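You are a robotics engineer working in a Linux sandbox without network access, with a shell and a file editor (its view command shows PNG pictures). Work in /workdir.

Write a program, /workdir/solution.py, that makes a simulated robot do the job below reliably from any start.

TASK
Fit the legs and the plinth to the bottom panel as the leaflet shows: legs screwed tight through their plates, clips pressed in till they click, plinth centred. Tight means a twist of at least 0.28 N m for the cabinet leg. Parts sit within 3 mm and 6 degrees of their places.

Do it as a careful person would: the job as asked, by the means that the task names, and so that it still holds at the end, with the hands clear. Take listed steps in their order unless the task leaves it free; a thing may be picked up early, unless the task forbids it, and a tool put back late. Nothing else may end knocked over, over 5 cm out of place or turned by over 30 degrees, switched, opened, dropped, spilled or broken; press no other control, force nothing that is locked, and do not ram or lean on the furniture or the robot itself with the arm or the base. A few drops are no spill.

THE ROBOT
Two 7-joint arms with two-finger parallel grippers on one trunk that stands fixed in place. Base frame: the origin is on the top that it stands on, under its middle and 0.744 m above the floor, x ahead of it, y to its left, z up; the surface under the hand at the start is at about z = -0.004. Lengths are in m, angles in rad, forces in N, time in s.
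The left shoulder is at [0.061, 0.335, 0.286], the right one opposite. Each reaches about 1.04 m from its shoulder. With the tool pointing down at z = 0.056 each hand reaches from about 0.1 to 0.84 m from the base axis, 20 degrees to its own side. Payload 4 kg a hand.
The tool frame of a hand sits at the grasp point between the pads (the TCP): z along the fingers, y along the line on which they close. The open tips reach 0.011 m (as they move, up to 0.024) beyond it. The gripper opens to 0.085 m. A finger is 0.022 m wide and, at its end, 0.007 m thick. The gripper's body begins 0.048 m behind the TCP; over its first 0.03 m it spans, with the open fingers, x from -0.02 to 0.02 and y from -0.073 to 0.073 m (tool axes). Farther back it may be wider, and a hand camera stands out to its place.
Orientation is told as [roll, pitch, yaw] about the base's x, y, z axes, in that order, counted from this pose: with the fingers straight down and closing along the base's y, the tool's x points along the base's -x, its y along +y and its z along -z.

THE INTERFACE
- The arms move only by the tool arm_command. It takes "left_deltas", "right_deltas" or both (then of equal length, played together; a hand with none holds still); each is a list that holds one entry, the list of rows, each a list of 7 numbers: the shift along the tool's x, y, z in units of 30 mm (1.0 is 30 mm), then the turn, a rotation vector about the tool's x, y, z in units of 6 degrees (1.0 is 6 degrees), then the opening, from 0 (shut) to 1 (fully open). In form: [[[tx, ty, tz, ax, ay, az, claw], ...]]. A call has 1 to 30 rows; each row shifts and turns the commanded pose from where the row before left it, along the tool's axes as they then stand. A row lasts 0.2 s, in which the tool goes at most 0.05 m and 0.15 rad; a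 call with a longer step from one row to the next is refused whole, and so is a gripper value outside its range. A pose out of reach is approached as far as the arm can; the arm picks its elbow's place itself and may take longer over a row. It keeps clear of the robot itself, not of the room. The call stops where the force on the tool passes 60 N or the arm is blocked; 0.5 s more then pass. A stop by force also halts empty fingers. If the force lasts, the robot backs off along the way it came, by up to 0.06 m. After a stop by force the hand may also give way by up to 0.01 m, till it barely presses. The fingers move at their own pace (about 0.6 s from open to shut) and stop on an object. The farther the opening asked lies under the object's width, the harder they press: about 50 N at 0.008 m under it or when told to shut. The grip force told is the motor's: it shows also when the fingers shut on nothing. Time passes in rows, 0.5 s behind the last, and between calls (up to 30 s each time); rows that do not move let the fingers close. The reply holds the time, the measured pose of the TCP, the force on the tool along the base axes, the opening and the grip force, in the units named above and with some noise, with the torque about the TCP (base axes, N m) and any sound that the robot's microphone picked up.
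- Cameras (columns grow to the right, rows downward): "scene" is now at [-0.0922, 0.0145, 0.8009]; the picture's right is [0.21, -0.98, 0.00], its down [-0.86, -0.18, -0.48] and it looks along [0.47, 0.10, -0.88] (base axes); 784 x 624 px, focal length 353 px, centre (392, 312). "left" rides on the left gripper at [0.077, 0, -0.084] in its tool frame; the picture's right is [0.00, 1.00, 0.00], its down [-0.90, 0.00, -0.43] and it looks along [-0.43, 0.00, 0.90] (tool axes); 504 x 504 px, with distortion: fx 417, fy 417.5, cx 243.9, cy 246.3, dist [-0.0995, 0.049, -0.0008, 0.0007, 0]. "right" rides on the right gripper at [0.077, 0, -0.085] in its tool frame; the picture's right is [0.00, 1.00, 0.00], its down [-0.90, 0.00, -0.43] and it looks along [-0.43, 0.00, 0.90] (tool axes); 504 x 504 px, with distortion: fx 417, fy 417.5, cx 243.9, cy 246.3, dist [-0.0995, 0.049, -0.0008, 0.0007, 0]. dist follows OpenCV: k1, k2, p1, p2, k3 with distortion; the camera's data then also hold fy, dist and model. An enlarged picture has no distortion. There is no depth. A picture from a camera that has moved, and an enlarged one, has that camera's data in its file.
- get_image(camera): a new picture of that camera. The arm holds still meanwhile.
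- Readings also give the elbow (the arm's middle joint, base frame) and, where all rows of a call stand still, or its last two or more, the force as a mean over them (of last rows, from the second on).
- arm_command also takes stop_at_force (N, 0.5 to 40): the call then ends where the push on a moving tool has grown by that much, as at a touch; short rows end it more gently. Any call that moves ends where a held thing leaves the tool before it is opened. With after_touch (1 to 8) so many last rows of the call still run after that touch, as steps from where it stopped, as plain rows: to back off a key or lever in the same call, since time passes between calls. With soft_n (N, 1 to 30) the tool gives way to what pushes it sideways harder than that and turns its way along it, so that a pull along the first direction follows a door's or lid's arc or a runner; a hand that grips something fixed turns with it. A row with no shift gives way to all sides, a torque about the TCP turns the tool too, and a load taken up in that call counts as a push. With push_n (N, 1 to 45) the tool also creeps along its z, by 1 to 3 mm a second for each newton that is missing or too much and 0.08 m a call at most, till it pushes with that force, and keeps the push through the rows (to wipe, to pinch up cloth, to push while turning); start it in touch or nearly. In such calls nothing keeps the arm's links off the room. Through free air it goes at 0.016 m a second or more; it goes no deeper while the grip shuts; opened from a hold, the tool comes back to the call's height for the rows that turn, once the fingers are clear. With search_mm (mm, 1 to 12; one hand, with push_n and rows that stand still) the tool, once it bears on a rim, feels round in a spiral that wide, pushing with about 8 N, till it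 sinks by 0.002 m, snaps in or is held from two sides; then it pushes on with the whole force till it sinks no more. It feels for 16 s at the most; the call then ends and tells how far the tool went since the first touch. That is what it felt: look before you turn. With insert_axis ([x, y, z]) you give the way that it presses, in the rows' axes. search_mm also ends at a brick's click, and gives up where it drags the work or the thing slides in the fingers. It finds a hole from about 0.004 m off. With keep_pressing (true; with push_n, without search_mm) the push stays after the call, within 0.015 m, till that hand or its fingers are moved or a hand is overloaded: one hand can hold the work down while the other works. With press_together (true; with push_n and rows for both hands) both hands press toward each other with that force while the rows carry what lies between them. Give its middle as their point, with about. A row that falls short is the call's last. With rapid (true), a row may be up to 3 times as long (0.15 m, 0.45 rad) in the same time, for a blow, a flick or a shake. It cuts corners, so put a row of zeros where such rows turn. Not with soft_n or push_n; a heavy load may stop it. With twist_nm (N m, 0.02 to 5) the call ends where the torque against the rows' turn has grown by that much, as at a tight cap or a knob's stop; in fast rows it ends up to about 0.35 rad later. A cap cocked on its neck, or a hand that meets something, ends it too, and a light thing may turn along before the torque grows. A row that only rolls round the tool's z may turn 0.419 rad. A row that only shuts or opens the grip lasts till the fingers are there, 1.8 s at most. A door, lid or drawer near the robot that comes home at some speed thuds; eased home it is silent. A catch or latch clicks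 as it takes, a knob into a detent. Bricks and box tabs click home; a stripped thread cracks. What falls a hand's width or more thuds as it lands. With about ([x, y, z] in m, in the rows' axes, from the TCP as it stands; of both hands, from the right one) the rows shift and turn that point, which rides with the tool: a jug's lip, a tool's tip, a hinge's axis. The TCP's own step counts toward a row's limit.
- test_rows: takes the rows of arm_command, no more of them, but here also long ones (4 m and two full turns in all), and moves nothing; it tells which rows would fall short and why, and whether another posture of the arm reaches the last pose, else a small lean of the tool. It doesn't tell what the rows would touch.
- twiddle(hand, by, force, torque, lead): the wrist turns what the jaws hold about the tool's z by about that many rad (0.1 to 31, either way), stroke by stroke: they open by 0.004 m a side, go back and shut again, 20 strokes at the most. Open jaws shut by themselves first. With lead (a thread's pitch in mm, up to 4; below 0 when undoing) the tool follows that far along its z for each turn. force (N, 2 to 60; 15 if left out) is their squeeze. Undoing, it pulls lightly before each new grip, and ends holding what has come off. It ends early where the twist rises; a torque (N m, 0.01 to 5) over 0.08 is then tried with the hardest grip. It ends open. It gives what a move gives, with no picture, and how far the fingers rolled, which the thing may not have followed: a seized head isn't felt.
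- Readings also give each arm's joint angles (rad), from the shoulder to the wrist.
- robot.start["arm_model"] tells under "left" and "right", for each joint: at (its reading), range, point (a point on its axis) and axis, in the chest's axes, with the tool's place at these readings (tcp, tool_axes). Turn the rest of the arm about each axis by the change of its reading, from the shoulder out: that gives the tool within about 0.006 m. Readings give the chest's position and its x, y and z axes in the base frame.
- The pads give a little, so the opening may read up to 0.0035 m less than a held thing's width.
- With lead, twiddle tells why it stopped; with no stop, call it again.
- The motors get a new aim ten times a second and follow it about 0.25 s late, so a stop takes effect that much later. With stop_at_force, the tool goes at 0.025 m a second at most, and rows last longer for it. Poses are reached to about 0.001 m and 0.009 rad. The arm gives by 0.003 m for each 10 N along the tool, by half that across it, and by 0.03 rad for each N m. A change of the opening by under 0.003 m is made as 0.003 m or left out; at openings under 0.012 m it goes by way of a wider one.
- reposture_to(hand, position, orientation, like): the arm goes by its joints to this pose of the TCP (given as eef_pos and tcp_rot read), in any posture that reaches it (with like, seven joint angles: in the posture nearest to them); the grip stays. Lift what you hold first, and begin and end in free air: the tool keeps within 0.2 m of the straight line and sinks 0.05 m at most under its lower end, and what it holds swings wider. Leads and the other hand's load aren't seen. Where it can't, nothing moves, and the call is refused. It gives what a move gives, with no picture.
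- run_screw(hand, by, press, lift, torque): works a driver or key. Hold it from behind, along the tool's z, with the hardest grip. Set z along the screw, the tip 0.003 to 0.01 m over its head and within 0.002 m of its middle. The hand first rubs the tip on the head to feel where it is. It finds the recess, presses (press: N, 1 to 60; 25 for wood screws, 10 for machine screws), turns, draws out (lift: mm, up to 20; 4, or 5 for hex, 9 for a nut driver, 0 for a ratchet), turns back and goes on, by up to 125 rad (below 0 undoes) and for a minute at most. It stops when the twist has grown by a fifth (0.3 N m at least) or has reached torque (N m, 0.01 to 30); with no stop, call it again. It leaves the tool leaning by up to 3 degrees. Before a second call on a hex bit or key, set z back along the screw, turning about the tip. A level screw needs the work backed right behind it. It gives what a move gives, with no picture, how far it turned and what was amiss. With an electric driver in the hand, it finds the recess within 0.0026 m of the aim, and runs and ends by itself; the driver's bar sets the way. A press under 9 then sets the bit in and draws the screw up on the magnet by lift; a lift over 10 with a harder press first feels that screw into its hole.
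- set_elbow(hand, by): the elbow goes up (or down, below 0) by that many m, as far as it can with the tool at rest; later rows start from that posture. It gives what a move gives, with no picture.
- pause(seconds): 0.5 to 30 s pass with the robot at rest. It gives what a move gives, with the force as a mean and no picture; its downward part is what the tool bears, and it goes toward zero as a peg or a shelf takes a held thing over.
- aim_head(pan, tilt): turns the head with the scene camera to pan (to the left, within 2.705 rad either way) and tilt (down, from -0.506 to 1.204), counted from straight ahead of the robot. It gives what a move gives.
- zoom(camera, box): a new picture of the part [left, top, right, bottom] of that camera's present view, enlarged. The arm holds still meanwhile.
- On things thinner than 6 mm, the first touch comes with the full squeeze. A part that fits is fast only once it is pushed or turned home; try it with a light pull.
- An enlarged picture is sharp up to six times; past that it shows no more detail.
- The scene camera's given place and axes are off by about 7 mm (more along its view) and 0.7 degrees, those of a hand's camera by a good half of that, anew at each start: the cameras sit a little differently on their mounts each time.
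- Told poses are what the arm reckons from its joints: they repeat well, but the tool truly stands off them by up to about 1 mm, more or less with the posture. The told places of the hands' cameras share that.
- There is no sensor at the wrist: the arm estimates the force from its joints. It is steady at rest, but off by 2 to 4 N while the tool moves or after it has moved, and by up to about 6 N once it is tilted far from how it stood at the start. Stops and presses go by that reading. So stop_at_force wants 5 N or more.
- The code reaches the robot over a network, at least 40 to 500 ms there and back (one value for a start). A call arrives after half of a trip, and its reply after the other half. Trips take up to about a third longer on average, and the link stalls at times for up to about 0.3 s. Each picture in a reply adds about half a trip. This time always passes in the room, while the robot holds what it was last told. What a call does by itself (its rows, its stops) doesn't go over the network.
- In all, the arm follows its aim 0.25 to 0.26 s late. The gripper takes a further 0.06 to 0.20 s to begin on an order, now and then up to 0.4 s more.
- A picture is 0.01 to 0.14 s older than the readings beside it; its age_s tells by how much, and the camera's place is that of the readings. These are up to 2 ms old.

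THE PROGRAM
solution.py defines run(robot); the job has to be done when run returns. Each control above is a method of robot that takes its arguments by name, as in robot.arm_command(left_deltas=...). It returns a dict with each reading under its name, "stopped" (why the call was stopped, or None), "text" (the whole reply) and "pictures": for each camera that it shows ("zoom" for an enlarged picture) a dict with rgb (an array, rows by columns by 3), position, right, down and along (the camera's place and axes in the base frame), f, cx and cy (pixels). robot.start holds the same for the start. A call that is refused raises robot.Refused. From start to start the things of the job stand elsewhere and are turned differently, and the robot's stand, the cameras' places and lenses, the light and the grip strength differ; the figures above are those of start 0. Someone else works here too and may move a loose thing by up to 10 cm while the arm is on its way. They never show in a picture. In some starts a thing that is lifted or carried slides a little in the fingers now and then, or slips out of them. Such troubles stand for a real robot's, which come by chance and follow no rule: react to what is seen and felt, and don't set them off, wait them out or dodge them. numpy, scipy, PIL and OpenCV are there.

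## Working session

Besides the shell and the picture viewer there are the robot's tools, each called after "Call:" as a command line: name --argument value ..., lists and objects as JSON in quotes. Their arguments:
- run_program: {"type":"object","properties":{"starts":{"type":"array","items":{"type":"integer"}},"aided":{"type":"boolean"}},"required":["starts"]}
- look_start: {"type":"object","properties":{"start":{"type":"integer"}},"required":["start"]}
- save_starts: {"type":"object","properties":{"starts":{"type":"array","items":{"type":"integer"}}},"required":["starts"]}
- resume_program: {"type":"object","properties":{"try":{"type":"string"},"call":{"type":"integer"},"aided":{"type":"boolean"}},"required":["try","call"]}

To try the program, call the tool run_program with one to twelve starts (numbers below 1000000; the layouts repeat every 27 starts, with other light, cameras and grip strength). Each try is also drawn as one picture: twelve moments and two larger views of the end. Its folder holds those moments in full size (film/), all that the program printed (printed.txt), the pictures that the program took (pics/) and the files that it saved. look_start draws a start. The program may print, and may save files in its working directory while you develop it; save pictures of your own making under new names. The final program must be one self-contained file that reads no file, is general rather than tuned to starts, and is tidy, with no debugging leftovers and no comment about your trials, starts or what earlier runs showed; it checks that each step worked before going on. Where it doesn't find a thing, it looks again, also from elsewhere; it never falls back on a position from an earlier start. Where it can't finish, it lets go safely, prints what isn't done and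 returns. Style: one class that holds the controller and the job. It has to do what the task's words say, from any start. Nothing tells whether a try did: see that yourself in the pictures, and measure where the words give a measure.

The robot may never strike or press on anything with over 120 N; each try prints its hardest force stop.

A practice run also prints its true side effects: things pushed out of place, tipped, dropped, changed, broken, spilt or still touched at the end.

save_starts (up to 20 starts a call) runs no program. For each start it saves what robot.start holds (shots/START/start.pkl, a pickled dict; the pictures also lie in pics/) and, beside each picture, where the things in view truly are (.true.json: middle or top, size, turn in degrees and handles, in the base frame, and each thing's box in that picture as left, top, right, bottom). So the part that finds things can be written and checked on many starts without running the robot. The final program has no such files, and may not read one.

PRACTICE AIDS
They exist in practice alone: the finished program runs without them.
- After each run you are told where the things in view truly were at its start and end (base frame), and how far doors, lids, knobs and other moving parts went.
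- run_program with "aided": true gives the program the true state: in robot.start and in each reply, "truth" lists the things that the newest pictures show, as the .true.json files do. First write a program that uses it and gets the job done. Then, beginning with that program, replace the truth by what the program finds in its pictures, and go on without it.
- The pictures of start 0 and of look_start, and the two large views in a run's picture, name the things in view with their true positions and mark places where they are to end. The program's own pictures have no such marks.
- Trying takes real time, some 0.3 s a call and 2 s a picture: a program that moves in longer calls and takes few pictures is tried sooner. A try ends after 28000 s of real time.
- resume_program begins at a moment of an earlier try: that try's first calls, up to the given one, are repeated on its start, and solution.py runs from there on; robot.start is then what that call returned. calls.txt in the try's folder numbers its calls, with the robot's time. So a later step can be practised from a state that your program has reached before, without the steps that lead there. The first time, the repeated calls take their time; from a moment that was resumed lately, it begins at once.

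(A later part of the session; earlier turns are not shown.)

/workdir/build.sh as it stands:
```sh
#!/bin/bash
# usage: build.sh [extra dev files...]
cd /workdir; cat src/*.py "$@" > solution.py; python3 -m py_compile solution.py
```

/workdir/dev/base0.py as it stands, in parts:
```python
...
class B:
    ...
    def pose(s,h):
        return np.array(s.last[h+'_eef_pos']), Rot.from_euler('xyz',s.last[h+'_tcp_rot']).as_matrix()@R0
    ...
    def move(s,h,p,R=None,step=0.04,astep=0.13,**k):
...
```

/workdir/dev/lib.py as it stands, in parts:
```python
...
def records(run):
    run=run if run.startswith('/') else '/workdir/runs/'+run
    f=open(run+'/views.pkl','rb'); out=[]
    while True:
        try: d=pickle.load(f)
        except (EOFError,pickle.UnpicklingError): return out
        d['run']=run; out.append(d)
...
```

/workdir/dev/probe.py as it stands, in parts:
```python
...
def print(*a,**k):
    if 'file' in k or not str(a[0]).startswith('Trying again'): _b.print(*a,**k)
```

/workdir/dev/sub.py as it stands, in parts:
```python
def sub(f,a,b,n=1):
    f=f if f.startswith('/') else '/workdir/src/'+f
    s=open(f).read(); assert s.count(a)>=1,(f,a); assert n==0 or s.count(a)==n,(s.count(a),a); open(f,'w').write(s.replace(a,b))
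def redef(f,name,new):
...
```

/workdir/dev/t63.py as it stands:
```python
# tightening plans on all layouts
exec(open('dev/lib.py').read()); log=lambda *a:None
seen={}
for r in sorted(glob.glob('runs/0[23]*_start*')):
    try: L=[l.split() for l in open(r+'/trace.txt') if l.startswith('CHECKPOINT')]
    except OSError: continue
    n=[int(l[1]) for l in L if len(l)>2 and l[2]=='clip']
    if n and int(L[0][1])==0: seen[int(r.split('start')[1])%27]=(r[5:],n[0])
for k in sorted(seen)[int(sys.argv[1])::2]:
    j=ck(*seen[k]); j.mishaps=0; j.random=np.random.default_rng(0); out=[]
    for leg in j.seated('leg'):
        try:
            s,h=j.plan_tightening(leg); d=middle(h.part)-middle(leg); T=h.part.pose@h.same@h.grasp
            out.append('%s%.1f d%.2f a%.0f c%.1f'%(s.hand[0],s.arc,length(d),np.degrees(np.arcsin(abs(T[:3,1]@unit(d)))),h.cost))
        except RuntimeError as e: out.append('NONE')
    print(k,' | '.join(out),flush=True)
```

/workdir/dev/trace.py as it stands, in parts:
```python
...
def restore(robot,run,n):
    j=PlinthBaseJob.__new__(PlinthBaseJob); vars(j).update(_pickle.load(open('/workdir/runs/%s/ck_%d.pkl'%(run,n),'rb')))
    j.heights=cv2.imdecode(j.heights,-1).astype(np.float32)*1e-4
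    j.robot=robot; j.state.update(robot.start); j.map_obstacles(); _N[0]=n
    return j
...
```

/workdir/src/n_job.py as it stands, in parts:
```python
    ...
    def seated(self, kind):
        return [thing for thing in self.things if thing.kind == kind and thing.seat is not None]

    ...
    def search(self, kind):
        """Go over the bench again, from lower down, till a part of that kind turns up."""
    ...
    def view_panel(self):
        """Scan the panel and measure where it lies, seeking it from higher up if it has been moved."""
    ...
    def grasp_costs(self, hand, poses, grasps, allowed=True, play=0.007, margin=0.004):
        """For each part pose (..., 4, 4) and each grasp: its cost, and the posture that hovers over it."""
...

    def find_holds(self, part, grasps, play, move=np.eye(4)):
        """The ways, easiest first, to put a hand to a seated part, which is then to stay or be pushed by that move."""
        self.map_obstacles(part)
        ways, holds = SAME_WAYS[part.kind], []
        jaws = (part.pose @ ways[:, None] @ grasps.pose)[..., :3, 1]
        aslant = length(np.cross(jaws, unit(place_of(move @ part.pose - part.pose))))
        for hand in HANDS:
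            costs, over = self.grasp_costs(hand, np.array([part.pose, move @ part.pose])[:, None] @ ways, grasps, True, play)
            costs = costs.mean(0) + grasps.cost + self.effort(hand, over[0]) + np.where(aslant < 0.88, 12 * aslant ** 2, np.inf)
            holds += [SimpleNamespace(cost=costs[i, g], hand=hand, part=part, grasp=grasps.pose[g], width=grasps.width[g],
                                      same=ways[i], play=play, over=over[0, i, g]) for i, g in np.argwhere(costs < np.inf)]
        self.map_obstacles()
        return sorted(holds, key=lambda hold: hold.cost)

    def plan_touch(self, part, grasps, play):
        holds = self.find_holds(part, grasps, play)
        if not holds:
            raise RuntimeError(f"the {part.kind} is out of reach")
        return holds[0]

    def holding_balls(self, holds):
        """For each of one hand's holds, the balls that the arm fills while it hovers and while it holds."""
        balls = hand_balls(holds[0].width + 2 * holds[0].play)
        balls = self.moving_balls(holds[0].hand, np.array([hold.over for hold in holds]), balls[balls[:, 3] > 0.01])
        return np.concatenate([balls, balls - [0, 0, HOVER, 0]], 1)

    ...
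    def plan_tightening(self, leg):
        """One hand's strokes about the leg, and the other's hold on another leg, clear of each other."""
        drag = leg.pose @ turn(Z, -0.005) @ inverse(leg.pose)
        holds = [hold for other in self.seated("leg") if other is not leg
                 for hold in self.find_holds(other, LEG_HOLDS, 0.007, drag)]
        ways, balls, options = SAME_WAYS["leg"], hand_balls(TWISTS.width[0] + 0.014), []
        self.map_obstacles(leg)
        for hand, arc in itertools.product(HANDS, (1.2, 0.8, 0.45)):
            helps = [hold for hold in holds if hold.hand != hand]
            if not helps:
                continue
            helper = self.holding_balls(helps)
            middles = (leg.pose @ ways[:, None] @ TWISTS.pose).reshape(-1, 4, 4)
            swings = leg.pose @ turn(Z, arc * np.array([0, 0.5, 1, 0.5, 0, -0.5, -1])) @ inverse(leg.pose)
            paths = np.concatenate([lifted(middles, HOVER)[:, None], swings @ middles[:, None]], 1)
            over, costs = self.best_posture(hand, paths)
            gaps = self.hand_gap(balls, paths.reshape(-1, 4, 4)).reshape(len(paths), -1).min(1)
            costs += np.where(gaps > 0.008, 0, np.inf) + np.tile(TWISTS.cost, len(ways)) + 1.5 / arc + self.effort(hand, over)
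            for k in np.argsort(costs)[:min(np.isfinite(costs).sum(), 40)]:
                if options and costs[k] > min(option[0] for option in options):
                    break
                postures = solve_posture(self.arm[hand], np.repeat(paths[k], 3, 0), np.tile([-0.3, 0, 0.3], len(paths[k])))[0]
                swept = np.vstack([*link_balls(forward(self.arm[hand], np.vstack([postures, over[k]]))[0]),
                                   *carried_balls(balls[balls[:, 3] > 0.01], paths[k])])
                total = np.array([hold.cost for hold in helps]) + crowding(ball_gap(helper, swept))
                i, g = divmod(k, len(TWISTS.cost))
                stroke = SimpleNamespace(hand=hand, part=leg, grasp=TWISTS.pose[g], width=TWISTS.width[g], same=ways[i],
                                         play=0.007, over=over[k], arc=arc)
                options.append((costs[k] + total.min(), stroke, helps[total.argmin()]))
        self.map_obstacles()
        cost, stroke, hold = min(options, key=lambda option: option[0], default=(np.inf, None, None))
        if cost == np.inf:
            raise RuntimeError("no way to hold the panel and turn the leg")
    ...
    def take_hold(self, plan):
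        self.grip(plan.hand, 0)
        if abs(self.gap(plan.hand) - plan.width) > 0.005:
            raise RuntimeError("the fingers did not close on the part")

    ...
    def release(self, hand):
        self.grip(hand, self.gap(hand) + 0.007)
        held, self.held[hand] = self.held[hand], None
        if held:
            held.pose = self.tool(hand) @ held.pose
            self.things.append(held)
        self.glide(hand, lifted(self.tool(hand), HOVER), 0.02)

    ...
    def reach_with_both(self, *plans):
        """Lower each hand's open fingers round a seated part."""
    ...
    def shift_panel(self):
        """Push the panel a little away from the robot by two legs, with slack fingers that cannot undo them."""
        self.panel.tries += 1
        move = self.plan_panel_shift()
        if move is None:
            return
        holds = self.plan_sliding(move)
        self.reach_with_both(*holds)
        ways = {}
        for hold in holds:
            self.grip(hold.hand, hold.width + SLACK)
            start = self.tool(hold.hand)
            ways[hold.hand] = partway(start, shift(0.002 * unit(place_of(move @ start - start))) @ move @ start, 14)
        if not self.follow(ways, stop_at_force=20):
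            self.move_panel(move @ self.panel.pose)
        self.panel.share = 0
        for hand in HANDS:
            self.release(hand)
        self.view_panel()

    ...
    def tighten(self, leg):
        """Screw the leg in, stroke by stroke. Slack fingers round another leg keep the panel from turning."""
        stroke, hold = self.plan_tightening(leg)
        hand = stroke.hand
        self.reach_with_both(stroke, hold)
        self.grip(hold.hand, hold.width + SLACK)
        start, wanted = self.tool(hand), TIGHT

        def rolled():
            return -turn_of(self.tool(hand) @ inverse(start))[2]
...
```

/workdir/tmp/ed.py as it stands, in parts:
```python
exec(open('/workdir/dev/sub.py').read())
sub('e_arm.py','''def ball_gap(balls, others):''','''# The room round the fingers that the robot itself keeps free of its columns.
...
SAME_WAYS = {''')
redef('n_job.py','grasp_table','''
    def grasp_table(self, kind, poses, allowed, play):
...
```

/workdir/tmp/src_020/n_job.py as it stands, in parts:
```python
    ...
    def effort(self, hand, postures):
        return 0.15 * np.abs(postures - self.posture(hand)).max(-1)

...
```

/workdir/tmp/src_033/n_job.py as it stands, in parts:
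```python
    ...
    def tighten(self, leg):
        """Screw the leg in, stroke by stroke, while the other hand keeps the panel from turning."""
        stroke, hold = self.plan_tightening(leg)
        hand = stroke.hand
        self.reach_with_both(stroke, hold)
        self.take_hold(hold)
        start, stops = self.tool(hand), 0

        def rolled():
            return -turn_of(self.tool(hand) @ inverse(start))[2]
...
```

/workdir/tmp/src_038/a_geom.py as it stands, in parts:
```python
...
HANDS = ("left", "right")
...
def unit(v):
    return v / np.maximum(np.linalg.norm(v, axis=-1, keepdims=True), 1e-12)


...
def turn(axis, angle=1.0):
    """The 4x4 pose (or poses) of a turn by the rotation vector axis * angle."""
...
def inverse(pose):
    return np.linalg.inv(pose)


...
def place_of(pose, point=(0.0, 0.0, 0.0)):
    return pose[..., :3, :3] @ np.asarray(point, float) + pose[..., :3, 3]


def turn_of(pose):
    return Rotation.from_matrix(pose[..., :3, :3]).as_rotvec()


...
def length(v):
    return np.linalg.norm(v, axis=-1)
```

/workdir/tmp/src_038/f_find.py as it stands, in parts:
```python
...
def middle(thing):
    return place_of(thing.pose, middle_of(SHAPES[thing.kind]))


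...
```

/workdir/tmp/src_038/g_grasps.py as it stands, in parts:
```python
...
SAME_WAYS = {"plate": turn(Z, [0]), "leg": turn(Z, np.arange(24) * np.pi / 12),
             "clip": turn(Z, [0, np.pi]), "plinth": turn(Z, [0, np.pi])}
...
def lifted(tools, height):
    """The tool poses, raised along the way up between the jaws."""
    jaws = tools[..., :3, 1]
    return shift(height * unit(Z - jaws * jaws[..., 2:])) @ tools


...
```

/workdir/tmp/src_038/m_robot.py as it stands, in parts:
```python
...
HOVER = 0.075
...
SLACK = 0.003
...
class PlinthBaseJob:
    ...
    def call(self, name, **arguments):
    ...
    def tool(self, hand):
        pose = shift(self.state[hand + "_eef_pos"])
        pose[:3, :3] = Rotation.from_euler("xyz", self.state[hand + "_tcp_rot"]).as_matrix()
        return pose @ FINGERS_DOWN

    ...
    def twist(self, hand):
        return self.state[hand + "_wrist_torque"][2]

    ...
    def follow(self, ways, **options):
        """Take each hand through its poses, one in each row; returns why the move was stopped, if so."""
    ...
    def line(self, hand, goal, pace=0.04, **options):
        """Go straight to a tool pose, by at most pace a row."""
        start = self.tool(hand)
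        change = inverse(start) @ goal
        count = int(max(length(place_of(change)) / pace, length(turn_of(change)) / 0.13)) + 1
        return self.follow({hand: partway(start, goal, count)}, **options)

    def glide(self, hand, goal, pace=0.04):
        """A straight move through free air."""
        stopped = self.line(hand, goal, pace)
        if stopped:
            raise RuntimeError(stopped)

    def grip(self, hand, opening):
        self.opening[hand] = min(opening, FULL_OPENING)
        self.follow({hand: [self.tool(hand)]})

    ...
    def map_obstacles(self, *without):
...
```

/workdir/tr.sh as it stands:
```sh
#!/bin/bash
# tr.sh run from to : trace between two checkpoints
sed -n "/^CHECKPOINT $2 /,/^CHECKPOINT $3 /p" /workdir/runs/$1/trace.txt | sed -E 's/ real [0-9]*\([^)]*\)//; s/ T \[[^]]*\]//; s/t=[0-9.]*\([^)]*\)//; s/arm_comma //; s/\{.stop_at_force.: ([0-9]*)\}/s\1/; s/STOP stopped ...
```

```bash
cd /workdir && cat > dev/e43.py <<'EOF'
def run(robot):
    j=restore(robot,'033_start70',738); j.mishaps=0; j.view_panel()
    F=open('curve.txt','w',buffering=1)
    for k,leg in enumerate(j.seated('leg')[1:4]):
        stroke,hold=j.plan_tightening(leg); h=stroke.hand; o=hold.hand
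        j.reach_with_both(stroke,hold); j.grip(o,hold.width+SLACK); start=j.tool(h); cmd=0; b=j.twist(h)
        def about(a): return j.tool(h)@inverse(stroke.grasp)@turn(Z,-a)@stroke.grasp
        def yaw():
            T=j.call('zoom',camera=h,box=[0,0,504,504])['truth']
            y=[min((t for t in T if t['name']==n),key=lambda t:length(np.array(t['centre'])-middle(leg)),default={'yaw':np.nan})['yaw'] for n in('cabinet leg','bottom panel')]
            return y[0]-y[1]
        y0=yaw()
        def say(ph): print(k,ph,'%.3f %.4f %.2f'%(cmd,-turn_of(j.tool(h)@inverse(start))[2],j.twist(h)-b),(y0-yaw()+90)%180-90,'%.2f'%(j.twist(h)-b),file=F)
        j.take_hold(stroke); say(0)
        for i in range(22): j.follow({h:[about(0.025)]}); cmd+=0.025; say(0)
        for i in range(6): j.call('pause',seconds=1); say(1)
        j.grip(h,stroke.width+0.014); say(2); j.call('pause',seconds=20); say(2)
        j.take_hold(stroke); say(3)
        for i in range(10): j.follow({h:[about(0.025)]}); cmd+=0.025; say(3)
        j.grip(h,stroke.width+0.014); say(2); j.take_hold(stroke); say(4)
        for i in range(34): j.follow({h:[about(-0.025)]}); cmd-=0.025; say(4)
        j.grip(h,stroke.width+0.014); j.glide(h,about(-cmd))
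        j.glide(h,lifted(j.tool(h),HOVER)); j.release(hold.hand); j.view_panel()
EOF
./build.sh dev/trace.py dev/e43.py; cat > dev/plot3.py <<'EOF'
import sys,cv2,numpy as np
D=np.loadtxt(sys.argv[1]); K=250
W=1400; im=np.full((620,W,3),255,np.uint8); x=np.linspace(40,W-10,len(D))
for a,p in zip(x,D[:,1]): cv2.line(im,(int(a),25),(int(a),620),[(255,255,255),(235,255,235),(200,200,200),(255,255,255),(255,240,235)][int(p)],7)
def pl(y,c,name,n):
    cv2.polylines(im,[np.c_[x,380-K*y].astype(np.int32)],False,c,1,cv2.LINE_AA); cv2.putText(im,name,(50+170*n,15),0,0.5,c,1)
for v in np.arange(-1,1.5,0.2): cv2.line(im,(40,int(380-K*v)),(W,int(380-K*v)),(215,)*3); cv2.putText(im,'%.1f'%v,(2,int(384-K*v)),0,0.4,(0,0,0))
pl(D[:,2],(0,0,0),'cmd',0); pl(np.radians(D[:,5]),(255,0,0),'true turn',1); pl((D[:,4]+D[:,6])/2,(0,0,255),'Tz',2); pl((D[:,2]-D[:,3])/0.03,(0,150,0),'give/0.03',3)
cv2.imwrite('/workdir/tmp/a.png',im)
EOF
cat > dev/t64.py <<'EOF'
exec(open('dev/lib.py').read())
last=None
for d in records(sys.argv[1]):
    for t in d['truth'] or []:
        if t['name']=='bottom panel' and t['yaw']!=last: last=t['yaw']; print('t%.0f:%d'%(d['state']['clock'],last),end=' ')
EOF
python3 dev/t64.py 038_start74; grep -A3 "^> tighten\|^CHECKPOINT.*end" runs/038_start74/trace.txt | grep -o "^twist.*\|end" | cut -c1-140
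```

```text
t1:39 t306:40 t593:39 t893:37 t1072:30 t1262:28 t1444:18 t1803:14 t1877:13 t1941:8 twist 14.6 left 0.45 p=(2.3 0.0 65.3) r=(0.0 10.0 0.0) hold p=(-11.7 0.0 63.7) r=(0.0 -60.0 0.0) 0.22399999999999987
twist 5.0 left 1.2 p=(-2.3 0.0 65.3) r=(0.0 -10.0 0.0) hold p=(-8.7 0.0 67.3) r=(0.0 -40.0 0.0) 0.10007996802557445
twist 11.6 left 1.2 p=(0.0 0.0 65.5) r=(0.0 0.0 0.0) hold p=(11.7 0.0 63.7) r=(0.0 60.0 0.0) 0.2453405796031305
twist 3.9 left 1.2 p=(0.0 0.0 65.5) r=(0.0 0.0 0.0) hold p=(12.7 0.0 61.6) r=(0.0 70.0 0.0) 0.10007996802557445
end
twist 4.6 left 1.2 p=(0.0 0.0 65.5) r=(0.0 0.0 0.0) hold p=(-10.3 0.0 65.7) r=(0.0 -50.0 0.0) 0.10000000000000005
```

Call:
resume_program --try "033_start70" --call 738 --aided true

```text
start 70: the program ran to its end; ended at 1961 s after 575 calls; force stops 0; side effects: none; picture: runs/039_start70/film.png
truly, at the start (base frame, m): bottom panel middle [0.293, -0.108, 0.007], turned -107.0 degrees; leg plate middle [0.513, 0.185, 0.013], turned -92.0 degrees; leg plate middle [0.247, 0.144, 0.013], turned -116.0 degrees; leg plate middle [0.388, 0.357, 0.013], turned -168.0 degrees; leg plate middle [0.377, 0.138, 0.019], turned -101.0 degrees; plinth board middle [0.445, -0.228, 0.043], turned -111.0 degrees; cabinet leg middle [0.303, -0.615, 0.016], turned -148.0 degrees; cabinet leg middle [0.03, -0.484, 0.016], turned 87.0 degrees; cabinet leg middle [0.354, -0.447, 0.016], turned 176.0 degrees; cabinet leg middle [0.275, -0.299, 0.019], turned -66.0 degrees; plinth clip middle [0.186, 0.212, 0.008], turned -6.0 degrees; plinth clip middle [0.256, 0.299, 0.008], turned 33.0 degrees; leaflet middle [0.554, -0.442, 0.131], turned -101.0 degrees; leg holder middle [0.239, -0.4, 0.074], turned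 73.0 degrees; plate holder middle [0.383, 0.171, 0.006], turned -101.0 degrees; plinth rest middle [0.445, -0.228, 0.012], turned -111.0 degrees
truly, at the end (base frame, m): bottom panel middle [0.289, -0.105, 0.007], turned -112.0 degrees; leg plate middle [0.197, -0.198, 0.021], turned -112.0 degrees; leg plate middle [0.381, -0.011, 0.021], turned 68.0 degrees; leg plate middle [0.289, -0.237, 0.021], turned -112.0 degrees; leg plate middle [0.288, 0.027, 0.021], turned 68.0 degrees; plinth board middle [0.391, -0.254, 0.004], turned -118.0 degrees; cabinet leg middle [0.285, 0.018, 0.051], turned -99.0 degrees; cabinet leg middle [0.378, -0.02, 0.051], turned -155.0 degrees; cabinet leg middle [0.292, -0.227, 0.051], turned 132.0 degrees; cabinet leg middle [0.2, -0.189, 0.051], turned -144.0 degrees; plinth clip middle [0.188, -0.118, 0.023], turned 68.0 degrees; plinth clip middle [0.226, -0.025, 0.023], turned -113.0 degrees; plinth rest middle [0.466, -0.244, 0.012], turned -121.0 degrees; leg holder middle [0.239, -0.4, 0.074], turned 73.0 degrees; plate holder middle [0.383, 0.171, 0.006], turned -101.0 degrees
```

```bash
cd /workdir && python3 dev/plot3.py runs/039_start70/curve.txt
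```

```text
(no output)
```

View /workdir/tmp/a.png

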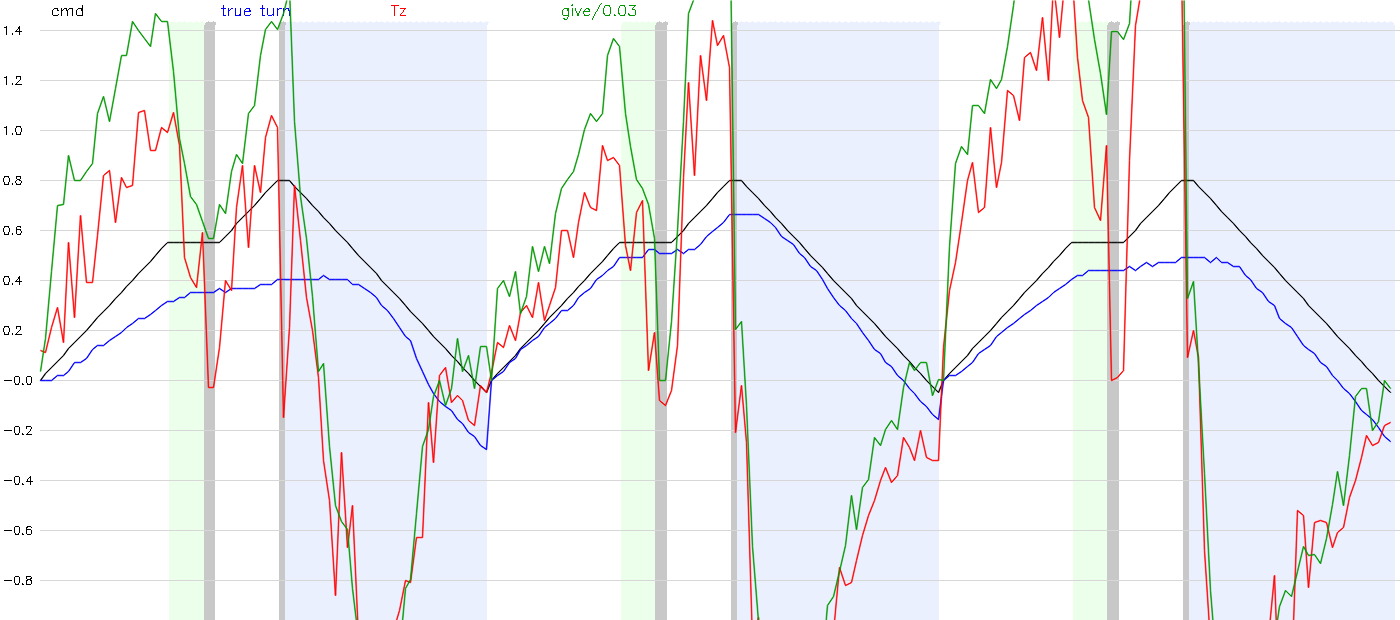

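```bash
cd /workdir && for n in 2 4; do awk -v k=$n '/^> tighten/{n++} n==k' runs/038_start74/trace.txt | awk '/^CHECKPOINT/{exit} 1' > tmp/blk; grep "^stroke\|^before\|^twist" tmp/blk | sed -E 's/\[[^]]*\]//; s/([0-9]\.[0-9]{2})[0-9]*/\1/g' | cut -c1-130; grep "arm_comma" tmp/blk | tail -24 | sed -E 's/.*arm_comma (.) p \[[^]]*\] F (\[[^]]*\]) T \[[^,]*,[^,]*,([^]]*)\] w ([0-9.]*).*/\1\2\3 w\4/' | paste -sd' '; grep "view " tmp/blk | head -5 | awk '{print $NF}' | paste -sd' '; done
```

```text
twist 5.0 left 1.2 p=(-2.3 0.0 65.3) r=(0.0 -10.0 0.0) hold p=(-8.7 0.0 67.3) r=(0.0 -40.0 0.0) 0.10
before grasp p=(-0.6 2.1 -0.0) r=(0.0 0.0 -0.4) 0.53
before grasp p=(-0.9 2.1 -0.0) r=(0.0 0.0 -0.9) 0.46
before grasp p=(-0.7 -1.1 -0.0) r=(-0.0 0.0 -0.0) 0.52
before grasp p=(-0.7 -1.1 -0.0) r=(-0.0 0.0 -0.1) 0.51
stroke 2.40 0.00 0.80  0.15 [ 1.7 -1.1 -0.4] [-3.3 -1.6  1.3] [ 2.8 -2.3 -0.9]
stroke 4.80 0.00 0.80  -0.04 [ 2.5 -1.6 -0.1] [-3.2 -2.4  0.9] [ 2.6 -2.4 -0.4]
stroke 7.19 0.00 0.80  0.01 [ 2.1 -1.4  0.3] [-1.8 -1.3  1.1] [ 2.3 -2.5 -0.5]
stroke 9.60 0.00 0.80  0.15 [ 2.2 -1.  -1.3] [-3.5 -1.8  3.6] [ 2.5 -2.4 -0.6]
stroke 12.00 0.00 0.80  -0.11 [ 1.9 -1.   0.3] [-4.5 -2.2  3.8] [ 2.5 -2.6 -1.1]
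stroke 14.40 0.00 0.80  0.06 [ 1.5 -1.3 -0.2] [-3.8 -0.4  1.4] [ 2.6 -2.5 -1. ]
stroke 16.80 0.00 0.80  -0.05 [ 1.5 -1.9  0.3] [-4.3 -3.5  5. ] [ 2.5 -2.6 -1. ]
stroke 19.20 0.37 0.79  -0.02 [ 2.8  0.3 -1.9] [ 1.5  0.8 -0.9] [ 1.  -7.2 -0.1]
stroke 19.57 0.77 0.76  0.01 [-0.2  2.3 -0.1] [ 5.5  2.6 -0.1] [-4.  -6.   0.3]
l[0.8, 1.3, 1.4] 0.17 w0.0413 l[-0.3, 0.5, 0.8] -0.07 w0.0413 l[1.0, -2.1, -0.1] 0.16 w0.0413 l[1.1, -1.2, -1.1] 0.55 w0.0413 l[1.0, 0.5, 0.3] 0.56 w0.0413 l[2.3, 0.1, -1.0] 0.66 w0.0413 l[1.9, -1.0, -0.4] 0.74 w0.0413 l[3.2, 1.2, -0.8] 0.64 w0.0413 l[4.4, 1.5, 0.1] 0.79 w0.0413 l[3.3, 2.5, -0.3] 0.81 w0.0413 l[4.9, 2.3, 1.1] 0.84 w0.0413 l[5.5, 2.6, -0.1] 0.88 w0.0413 l[0.0, -0.7, -0.7] 0.04 w0.0557 l[-0.9, -0.9, -0.3] 0.03 w0.0557 l[-1.1, -2.3, -2.3] -0.07 w0.0557 r[2.8, -3.1, 0.7] 0.13 w0.052 r[2.5, -1.9, -0.3] 0.08 w0.052 l[-3.0, -2.0, -0.9] -0.33 w0.0851 l[-0.9, -3.0, 0.1] -0.17 w0.0851 l[0.6, -3.2, 0.4] -0.1 w0.0851 l[0.4, -1.9, 0.5] -0.05 w0.0851 l[-0.4, -2.3, -0.6] -0.11 w0.0851 l[-1.2, -3.5, 1.1] -0.03 w0.0851 l[1.2, -1.3, -1.2] 0.05 w0.0851
pics/549_zoom.png pics/551_zoom.png pics/553_zoom.png pics/555_zoom.png pics/630_zoom.png
twist 3.9 left 1.2 p=(0.0 0.0 65.5) r=(0.0 0.0 0.0) hold p=(12.7 0.0 61.6) r=(0.0 70.0 0.0) 0.10
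before grasp p=(0.4 -0.8 -0.0) r=(0.0 -0.0 0.2) 0.38
before grasp p=(0.8 -1.1 -0.0) r=(-0.0 -0.0 0.2) 0.37
before grasp p=(-0.3 -0.3 -0.0) r=(0.0 0.0 0.0) 0.58
before grasp p=(-0.2 -0.4 -0.0) r=(0.0 0.0 -0.1) 0.56
stroke 2.39 0.00 0.80  0.12 [-0.3  0.4  0.3] [-2.  -4.4  4.4] [ 5.9 -3.7 -0.8]
stroke 4.80 0.00 0.80  -0.17 [-0.1  1.3  0.4] [-2.6 -1.5  1.4] [ 5.9 -3.8 -0.8]
stroke 7.20 0.00 0.80  0.07 [ 0.1  1.4 -1.1] [ 0.2 -1.4  4.3] [ 5.8 -3.9 -0.7]
stroke 9.61 0.00 0.80  -0.09 [-0.1  0.4 -0.2] [-1.2 -5.6  3.1] [ 5.9 -3.9 -0.7]
stroke 12.00 0.00 0.80  -0.05 [-0.3  0.2  0.5] [-0.9 -2.7  3.6] [ 5.9 -3.9 -0.8]
stroke 14.40 0.00 0.80  -0.03 [0.  0.1 0.5] [-2.4 -4.1  4.9] [ 5.8 -3.9 -0.8]
stroke 16.81 0.00 0.80  -0.03 [ 0.   0.1 -1.3] [-1.2 -2.8  3.9] [ 5.8 -3.8 -0.7]
stroke 19.18 0.46 0.78  0.0 [ 3.7  1.5 -0.2] [ 5.1 -0.7  0.6] [-2.5 -6.9  0.3]
stroke 19.55 0.81 0.76  -0.1 [5.4 3.1 2. ] [7.8 1.5 0.4] [-2.5 -5.3  0.1]
l[0.5, -1.2, -0.3] -0.1 w0.056 l[0.4, 0.6, -0.7] 0.13 w0.0416 l[-1.3, -2.4, 2.5] -0.03 w0.0416 l[1.8, -0.6, -1.9] 0.12 w0.0416 l[3.5, -1.8, -4.7] 0.35 w0.0416 l[2.6, -1.8, -3.7] 0.46 w0.0416 l[3.1, -0.4, -1.6] 0.47 w0.0416 l[3.9, -2.6, -3.3] 0.42 w0.0416 l[4.2, -1.6, -5.2] 0.62 w0.0416 l[6.8, 1.2, 0.2] 0.89 w0.0416 l[5.5, 0.3, 1.3] 0.93 w0.0416 l[7.8, 1.5, 0.4] 0.95 w0.0416 l[-1.4, -2.2, 0.5] -0.05 w0.056 l[0.4, -2.6, 1.8] -0.05 w0.056 l[0.2, -1.7, -0.7] -0.12 w0.056 r[5.0, -2.7, -0.9] 0.78 w0.052 r[5.1, -4.4, -1.9] 0.78 w0.052 l[0.1, -2.8, 0.3] -0.17 w0.0848 l[-1.0, -2.4, 1.3] -0.1 w0.0848 l[1.1, -1.5, 0.0] -0.04 w0.0848 l[-1.2, -3.2, 2.3] -0.11 w0.0848 l[1.3, -3.4, 1.0] -0.14 w0.0848 l[-0.5, -3.8, -0.2] -0.14 w0.0848 l[0.7, -2.6, 0.3] -0.06 w0.0848
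pics/738_zoom.png pics/740_zoom.png pics/742_zoom.png pics/744_zoom.png pics/820_zoom.png
```

```bash
cd /workdir && cat > /tmp/e.py <<'EOF'
exec(open('dev/sub.py').read())
redef('n_job.py','find_holds','''
    def find_holds(self, part, grasps, play, move=np.eye(4)):
        """The ways, easiest first, to put a hand to a seated part, which is then to stay or to be pushed along that move.

        Jaws that face the move can stay slack, so that they put no twist on the part.
        """
        self.map_obstacles(part)
        ways, holds = SAME_WAYS[part.kind], []
        jaws = (part.pose @ ways[:, None] @ grasps.pose)[..., :3, 1]
        aslant = length(np.cross(jaws, unit(place_of(move @ part.pose - part.pose))))
        openings = (grasps.width + SLACK) * (aslant < 0.55)
        for hand in HANDS:
            costs, over = self.grasp_costs(hand, np.array([part.pose, move @ part.pose])[:, None] @ ways, grasps, True, play)
            costs = costs.mean(0) + grasps.cost + self.effort(hand, over[0]) + 12 * aslant.clip(0, 0.55) ** 2
            holds += [SimpleNamespace(cost=costs[i, g], hand=hand, part=part, grasp=grasps.pose[g], width=grasps.width[g],
                                      same=ways[i], play=play, over=over[0, i, g], opening=openings[i, g])
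                      for i, g in np.argwhere(costs < np.inf)]
        self.map_obstacles()
        return sorted(holds, key=lambda hold: hold.cost)
''')
sub('n_job.py','self.grip(hold.hand, hold.width + SLACK)','self.grip(hold.hand, hold.opening)',2)
sub('n_job.py','''        ways, balls, options = SAME_WAYS["leg"], hand_balls''','''        for hold in holds:
            hold.cost += 1 / length(middle(hold.part) - middle(leg))
        ways, balls, options = SAME_WAYS["leg"], hand_balls''')
sub('n_job.py','by two legs, with slack fingers that cannot undo them."""','by two of its legs."""')
sub('n_job.py','stroke by stroke. Slack fingers round another leg keep the panel from turning."""','stroke by stroke, while the other hand keeps the panel from turning."""')
EOF
python3 /tmp/e.py; export OMP_NUM_THREADS=1; python3 dev/t63.py 0 > tmp/o1 & python3 dev/t63.py 1 > tmp/o2; wait; sort -n tmp/o1 tmp/o2 | grep "d0.10\|a[1-9][0-9]\|NONE\|^20"; ./ev.sh 038_start86 | awk '$1>=140&&$1<215||$1>880' | cut -c1-170; ./tr.sh 038_start86 930 1010 130 | grep -v "view \|^panel" | tail -62
```

```text
Still running in the background as job /tmp/bash_jobs.1000/28e113dfac0e (pid 2726).
```

```bash
cd /workdir && cat tmp/o1 tmp/o2 | wc -l; ps aux --sort=-%cpu | head -5 | cut -c1-160
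```

```text
17
USER       PID %CPU %MEM    VSZ   RSS TTY      STAT START   TIME COMMAND
root         1  0.4  0.3  68068 15276 ?        S<Ll 06:50   4:51 /process_api --firecracker-init --addr 0.0.0.0:2024 --max-ws-buffer-size 32768 --block-local-co
```

```bash
cd /workdir && cat /tmp/bash_jobs.1000/28e113dfac0e/stdout; python3 - <<'EOF'
exec(open('dev/sub.py').read())
sub('n_job.py','''            helper = self.holding_balls(helps)
''','''            helper, helping = self.holding_balls(helps), np.array([hold.cost for hold in helps])
''')
sub('n_job.py','if options and costs[k] > min(','if options and costs[k] + helping.min() > min(')
sub('n_job.py','total = np.array([hold.cost for hold in helps]) + crowding','total = helping + crowding')
EOF
```

```text
2 l1.2 d0.25 a6 c5.2 | l1.2 d0.22 a15 c6.8 | r1.2 d0.25 a6 c4.6 | r1.2 d0.25 a6 c4.7
20 l0.8 d0.22 a75 c9.1 | l1.2 d0.25 a84 c8.4 | l1.2 d0.22 a75 c9.2 | l1.2 d0.25 a84 c8.8
144 plate @0.615,0.527 0.63/1.06 pick l 0.9/0.9
160 plate insert !! stopped (left hand): the held thing left the tool; the co
163 plate @0.211,0.437 0.52/0.95 pick l 2.4/3.6 !! the fingers did not close on the part
179 plate @0.192,0.447 0.53/0.98 pick l 2.8/4.3 !! the fingers did not close on the part
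195 plate @0.193,0.449 0.52/0.99 pick r 3.5/6.2
214 plate insert
892 clip @0.451,0.707 0.74/1.23 pick l 0.7/10.3
909 clip [inf 14 10] hand_over
920 clip insert (-0.4 1.2 6.4) (-0.3 -0.0 1.7)
951 clip review
960 clip press !! the clip is out of reach
960 clip press !! the clip did not click
981 clip review
988 clip press !! the clip is out of reach
988 clip press
1010 plinth @0.4,0.24 0.68/1.20 pick l 1.8/2.3
1025 plinth insert (-1.4 0.2 -4.3)
1043 plinth review
1050 plinth centre
1065 plinth review
1072 plinth centre
1072 end EVAL  plate xy1.3 z1 leg xy1.4 z1 clip xy0.7 z1 plinth xy0.8 1.7 right 1.2 1.8 left 1.2 5.8 left 0.45
```

```bash
cd /workdir && ./tr.sh 038_start86 920 1010 130 | grep -v "view \|^panel\|w 0.08" | tail -84; for c in 163 179; do awk -v a=$c '$1=="CHECKPOINT"{on=($2==a)} on' runs/038_start86/trace.txt | grep "^seen\|^pick plan\|^before\|reach_for\|arm_comma" | tail -9 | sed -E 's/t=[^ ]* real [^ ]* arm_comma//; s/T \[[^]]*\]//' | cut -c1-140; done
```

```text
CHECKPOINT 920 clip
in hand p=(0.4 -0.4 0.6) r=(-0.8 -0.1 0.0) 0.81
in hand p=(-0.4 -0.8 0.1) r=(-0.3 -0.3 0.1) 0.76
#927  r p [0.194 0.3713 0.0676] F [0.4 1.0 0.4] w 0.0189 55.6 s8  
#929  r p [0.192 0.3727 0.0499] F [1.0 -0.2 0.6] w 0.0189 56.0   
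#930  r p [0.1923 0.3732 0.0504] F [0.8 -0.1 0.4] w 0.0189 55.5   
#931  r p [0.1919 0.3718 0.0446] F [0.2 -0.8 1.5] w 0.0189 55.7 s7 STOP 
SHORT [-0.295  -0.5136  6.8293]
in hand p=(0.3 -0.1 -0.4) r=(0.1 -0.1 0.0) 0.79
off p=(-0.4 1.2 6.4) r=(0.3 0.1 0.1)
#933  r p [0.192 0.3721 0.0504] F [0.1 -0.4 0.6] w 0.0189 55.7   
in hand p=(-0.1 -0.2 -0.0) r=(0.0 0.2 0.0) 0.82
#935  r p [0.1922 0.3717 0.0501] F [0.0 0.0 1.1] w 0.0189 55.7   
#936  r p [0.1929 0.3726 0.0501] F [-0.1 -0.1 0.7] w 0.0189 56.1   
#937  r p [0.1929 0.3718 0.0399] F [-0.1 0.1 2.3] w 0.0189 55.7 s7 STOP 
SHORT [ 0.2227 -0.2567  1.8049]
in hand p=(-0.2 -0.0 -0.2) r=(0.3 0.2 -0.1) 0.80
off p=(-0.3 -0.0 1.7) r=(0.4 -0.0 0.0)
#939  r p [0.193 0.3721 0.0398] F [-0.4 -2.6 7.2] w 0.0189 55.5   
#940  r p [0.193 0.3722 0.0397] F [-0.5 -1.8 9.7] w 0.0189 56.0   
#941  r p [0.1932 0.3722 0.0389] F [-0.9 -3.8 13.1] w 0.0189 55.6   
#942  r p [0.1932 0.3725 0.0388] F [-0.6 -4.8 17.2] w 0.0189 55.7   
#943  r p [0.1932 0.3723 0.0387] F [-0.4 -3.9 19.6] w 0.0189 55.2   
#944  r p [0.1932 0.3722 0.0385] F [-0.7 -3.8 23.7] w 0.0189 56.1   
#945  r p [0.1931 0.372 0.0384] F [-0.4 -4.4 27.0] w 0.0189 55.8   
#946  r p [0.1931 0.372 0.0384] F [-0.8 -4.1 30.1] w 0.0189 55.9   
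#947  r p [0.1931 0.3719 0.0384] F [-1.4 -4.6 34.4] w 0.0189 55.6   
#948  r p [0.193 0.3719 0.0384] F [-1.2 -5.3 37.7] w 0.0189 55.8   
#949  r p [0.1926 0.3713 0.0393] F [-0.2 -3.5 6.1] w 0.0189 55.7  STOP the arm was blocked
#950  r p [0.1926 0.3713 0.0384] F [0.3 -0.5 1.2] w 0.0256 0.0   
#951  r p [0.1978 0.3703 0.1124] F [0.1 0.6 0.1] w 0.0256 0.0   
CHECKPOINT 951 clip
CHECKPOINT 960 clip
FAIL press the clip is out of reach
FAIL advance the clip is out of reach
CHECKPOINT 960 clip
#961  r p [0.3519 0.1265 0.9443] F [-0.5 -2.0 -2.2] w 0.0 45.0   
before grasp p=(-1.5 -0.2 -0.0) r=(0.0 0.0 0.3) 0.68
#965  r p [0.1948 0.3759 0.1005] F [-0.5 1.0 0.0] w 0.0 45.4   
before grasp p=(-1.4 -0.2 -0.0) r=(0.0 0.0 0.4) 0.70
#967  r p [0.1933 0.3775 0.0661] F [-1.7 0.1 1.2] w 0.0 44.6 s9  
#968  r p [0.1938 0.3778 0.0567] F [-1.2 -0.2 5.0] w 0.0 45.4 s6  
#969  r p [0.1939 0.3781 0.0565] F [-2.0 -1.1 8.5] w 0.0 46.1   
#970  r p [0.194 0.3781 0.0564] F [-2.4 -2.9 12.3] w 0.0 45.7   
#971  r p [0.1942 0.378 0.0562] F [-2.0 -4.4 16.8] w 0.0 45.5   
#972  r p [0.195 0.3779 0.0556] F [-1.6 -5.1 20.3] w 0.0 45.1   
#973  r p [0.1954 0.3772 0.0554] F [-1.3 -2.7 22.4] w 0.0 45.8   
#974  r p [0.1958 0.3773 0.0553] F [-1.7 -4.1 26.3] w 0.0 46.1   
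#975  r p [0.1958 0.3772 0.0552] F [-1.1 -4.5 30.0] w 0.0 46.1   
#976  r p [0.1958 0.3772 0.0552] F [-1.4 -3.3 32.7] w 0.0 46.0   
#977  r p [0.1959 0.3771 0.0552] F [-2.0 -4.0 37.1] w 0.0 45.3   
#978  r p [0.1959 0.377 0.0552] F [-2.5 -3.7 40.0] w 0.0 46.0   
#979  r p [0.1959 0.3766 0.0573] F [-1.7 -0.7 4.5] w 0.0 45.3  STOP the arm was blocked
#980  r p [0.1959 0.3764 0.0569] F [-1.0 0.7 0.9] w 0.008 0.1   
#981  r p [0.1936 0.3748 0.1294] F [-1.3 -1.1 0.2] w 0.008 0.1   
FAIL press the clip did not click
FAIL advance the clip did not click
CHECKPOINT 981 clip
CHECKPOINT 988 clip
FAIL press the clip is out of reach
FAIL advance the clip is out of reach
CHECKPOINT 988 clip
#989  r p [0.4478 0.0717 0.4965] F [-1.1 0.5 -0.9] w 0.0 45.2   
before grasp p=(-1.3 -0.4 -0.0) r=(0.0 0.0 0.4) 0.68
#993  r p [0.1956 0.3776 0.1044] F [-0.2 -0.2 1.3] w 0.0 44.4   
before grasp p=(-0.9 -0.0 -0.0) r=(0.0 -0.0 0.5) 0.70
#995  r p [0.1938 0.377 0.0631] F [-0.1 -0.4 0.4] w 0.0 44.5 s9  
#996  r p [0.1941 0.3768 0.0567] F [-0.1 -0.4 2.2] w 0.0 45.8 s6 STOP 
#997  r p [0.1943 0.3765 0.0566] F [-0.6 -1.0 5.2] w 0.0 45.7   
#998  r p [0.1939 0.3772 0.0565] F [-1.2 -1.7 9.7] w 0.0 45.7   
#999  r p [0.1939 0.3774 0.0563] F [-1.6 -3.7 13.4] w 0.0 46.4   
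#1000  r p [0.1938 0.3772 0.0562] F [-1.0 -3.2 16.4] w 0.0 45.7   
#1001  r p [0.1947 0.377 0.0556] F [0.1 -4.1 19.9] w 0.0 46.1   
#1002  r p [0.1955 0.3767 0.0554] F [0.1 -4.5 23.4] w 0.0 46.3   
#1003  r p [0.1955 0.3767 0.0553] F [-0.1 -5.1 27.1] w 0.0 45.8   
#1004  r p [0.1956 0.3766 0.0553] F [-0.3 -4.9 29.8] w 0.0 46.1   
#1005  r p [0.1956 0.3764 0.0553] F [0.2 -2.9 33.1] w 0.0 46.0   
#1006  r p [0.1957 0.3765 0.0552] F [-0.3 -5.0 37.2] w 0.0 45.8   
#1007  r p [0.1957 0.3764 0.0552] F [-0.8 -5.8 41.6] w 0.0 45.8   
#1008  r p [0.1953 0.3754 0.057] F [-1.4 -2.1 5.5] w 0.0 45.0  STOP the arm was blocked
#1009  r p [0.1952 0.3752 0.0568] F [0.3 0.0 1.3] w 0.008 0.0   
#1010  r p [0.1928 0.3743 0.1301] F [-0.6 0.6 0.3] w 0.008 0.0   
CHECKPOINT 1010 plinth
pick plan left 2.4 of 3.6 w34 [0. 0. 0.] p=(3.2 -12.0 27.7) r=(39.0 50.9 -67.6)
   #171  l p [0.2357, 0.4444, 0.1454] F [0.2, 1.1, -1.1]  w 0.0481 0.1   
before grasp p=(0.5 -0.5 -0.2) r=(-0.0 -0.3 0.5) 0.53
   #174  l p [0.1886, 0.4602, 0.0764] F [-0.7, -1.3, -0.3]  w 0.0481 0.1   
before grasp p=(0.2 -0.4 -0.2) r=(0.0 0.2 -0.4) 0.43
   #176  l p [0.1921, 0.4528, 0.0435] F [1.0, -0.5, 0.9]  w 0.0481 0.0 {'stop_at_force': 9}  
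   #177  l p [0.1928, 0.4532, 0.0441] F [0.9, 0.1, 1.1]  w 0.0412 52.7   
   #178  l p [0.192, 0.4531, 0.0434] F [-0.4, -1.3, -0.4]  w 0.0483 0.0   
   #179  l p [0.1889, 0.4671, 0.1169] F [0.0, 0.7, 0.5]  w 0.0483 0.0   
pick plan left 2.8 of 4.3 w34 [0. 0. 0.] p=(3.2 -12.0 27.7) r=(39.0 50.9 -67.6)
   #187  l p [0.2049, 0.452, 0.1597] F [1.4, -1.1, 0.4]  w 0.0483 0.1   
before grasp p=(-0.5 0.1 0.0) r=(-0.0 -0.0 0.0) 0.60
   #190  l p [0.1908, 0.4616, 0.0746] F [-0.2, -1.0, 0.0]  w 0.0483 0.1   
before grasp p=(-0.7 0.0 -0.0) r=(-0.0 -0.1 0.2) 0.47
   #192  l p [0.1911, 0.4542, 0.0419] F [-0.2, 1.3, 5.6]  w 0.0483 0.8 {'stop_at_force': 9}  
   #193  l p [0.1912, 0.454, 0.043] F [-0.2, 1.0, 10.3]  w 0.0416 55.4   
   #194  l p [0.1913, 0.454, 0.0429] F [0.1, 0.4, 0.0]  w 0.0487 0.2   
   #195  l p [0.1895, 0.4684, 0.1139] F [0.4, 0.7, -1.3]  w 0.0487 0.0   
```

```bash
cd /workdir && python3 - <<'EOF'
import re,glob
for f in sorted(glob.glob('/workdir/runs/02[5-9]_*/trace.txt')+glob.glob('/workdir/runs/03*/trace.txt')):
    L=[l for l in open(f) if l.startswith('   #')]; out=[]
    Fz=lambda l:float(re.search(r'F \[([^]]*)\]',l).group(1).split(',')[2])
    for i,l in enumerate(L):
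        k='snap' if 'snap' in l else 'pop' if "pop" in l else 'BLOCK' if 'blocked' in l else None
        if k: out.append('%s %.0f,%.0f,%.0f'%(k,Fz(L[i-2]),Fz(L[i-1]),Fz(l)))
    if out: print(f.split('/')[3][1:].replace('_start',':'),' | '.join(out).replace('snap ',''),end=';  ')
EOF
echo; grep -h "blocked" runs/038_start86/trace.txt | head -1 | sed 's/.*STOP//'; grep -l "push_n" dev/e*.py tmp/src_*/*.py; grep -h "push_n" runs/0[12]*/trace.txt | sed -E 's/t=[^ ]* real [^ ]* arm_comma//; s/T \[[^]]*\]//; s/([0-9]\.[0-9]{3})[0-9]*/\1/g' | cut -c1-260 | tail -8
```

```text
25:31 13,18,21 | BLOCK -2,0,-1 | 17,19,24;  25:32 32,36,2;  25:37 4,9,16 | 6,12,16;  25:38 4,10,16 | 8,16,22;  25:40 1,8,14 | 4,8,12;  25:41 8,13,16 | 2,6,10;  25:42 0,6,10 | 0,8,14;  26:43 4,9,16 | -0,7,16;  26:44 1,0,2;  26:45 1,0,1 | -2,-2,-2;  26:46 1,2,2 | -0,1,-2;  26:47 14,23,28 | 18,20,23;  26:48 9,20,25;  26:58 30,33,38 | 30,33,36;  26:59 3,6,11;  27:44 -1,0,2 | pop -2,-0,-2;  28:44 pop 25,26,15 | 29,30,-1;  29:48 18,25,31;  30:59 0,5,7 | 1,6,11;  31:27 27,30,34 | 30,33,36;  31:30 28,34,40 | 23,33,37;  31:34 34,39,42 | 25,33,40;  31:49 30,34,37 | 24,27,2;  31:50 20,27,32 | 35,38,39;  31:51 -1,-1,-1 | -3,2,6;  31:53 13,18,23 | 10,17,21;  32:28 18,22,25 | 12,16,19;  32:29 1,8,15 | 5,12,15;  32:33 30,34,36 | 33,36,41;  32:35 3,9,12 | 10,13,19;  32:39 11,18,24 | 17,22,28;  32:63 1,6,14 | 6,13,16;  33:64 8,16,20 | 16,22,28;  33:65 1,2,3 | -1,-0,0;  33:67 27,34,42 | 30,34,37;  33:69 15,21,25 | 18,27,33;  33:70 26,31,40 | 28,36,39;  33:72 0,-0,0 | -0,-0,-1;  33:79 30,35,37 | 24,30,32;  38:30 21,27,31 | 34,36,39;  38:56 19,26,34 | 24,30,41;  38:68 -1,2,7 | 8,11,15;  38:74 16,18,21 | 8,11,15;  38:75 3,9,18 | 2,8,17;  38:86 35,40,42 | BLOCK 34,38,6 | BLOCK 37,40,4 | BLOCK 37,42,6;  
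 stopped in row 2 (right hand): the arm was blocked; the commanded pose is now the measured one {'stopped in row 2 (right hand)': 'the arm was blocked; the commanded pose is now the measured one'}
dev/e6.py
   #259  l p [0.246, -0.042, 0.096] F [-2.3, -1.0, 0.4]  w 0.0 33.4 {'push_n': 10}  
   #260  l p [0.246, -0.042, 0.080] F [-2.3, -1.6, 1.3]  w 0.0 33.6 {'push_n': 10}  
   #265  l p [0.246, -0.041, 0.099] F [-0.9, -0.2, 1.1]  w 0.0 24.6 {'push_n': 7}  
   #266  l p [0.246, -0.041, 0.088] F [-0.3, -1.5, -0.4]  w 0.0 24.5 {'push_n': 7}  
   #271  l p [0.246, -0.042, 0.103] F [-0.8, -1.9, 0.7]  w 0.0 35.6 {'push_n': 4}  
   #272  l p [0.246, -0.042, 0.095] F [-0.9, -1.1, 0.4]  w 0.0 35.6 {'push_n': 4}  
   #277  l p [0.246, -0.042, 0.105] F [-2.2, -1.8, -0.5]  w 0.0 25.5 {'push_n': 1}  
   #278  l p [0.246, -0.041, 0.102] F [-1.5, -1.1, 0.2]  w 0.0 25.1 {'push_n': 1}  
```

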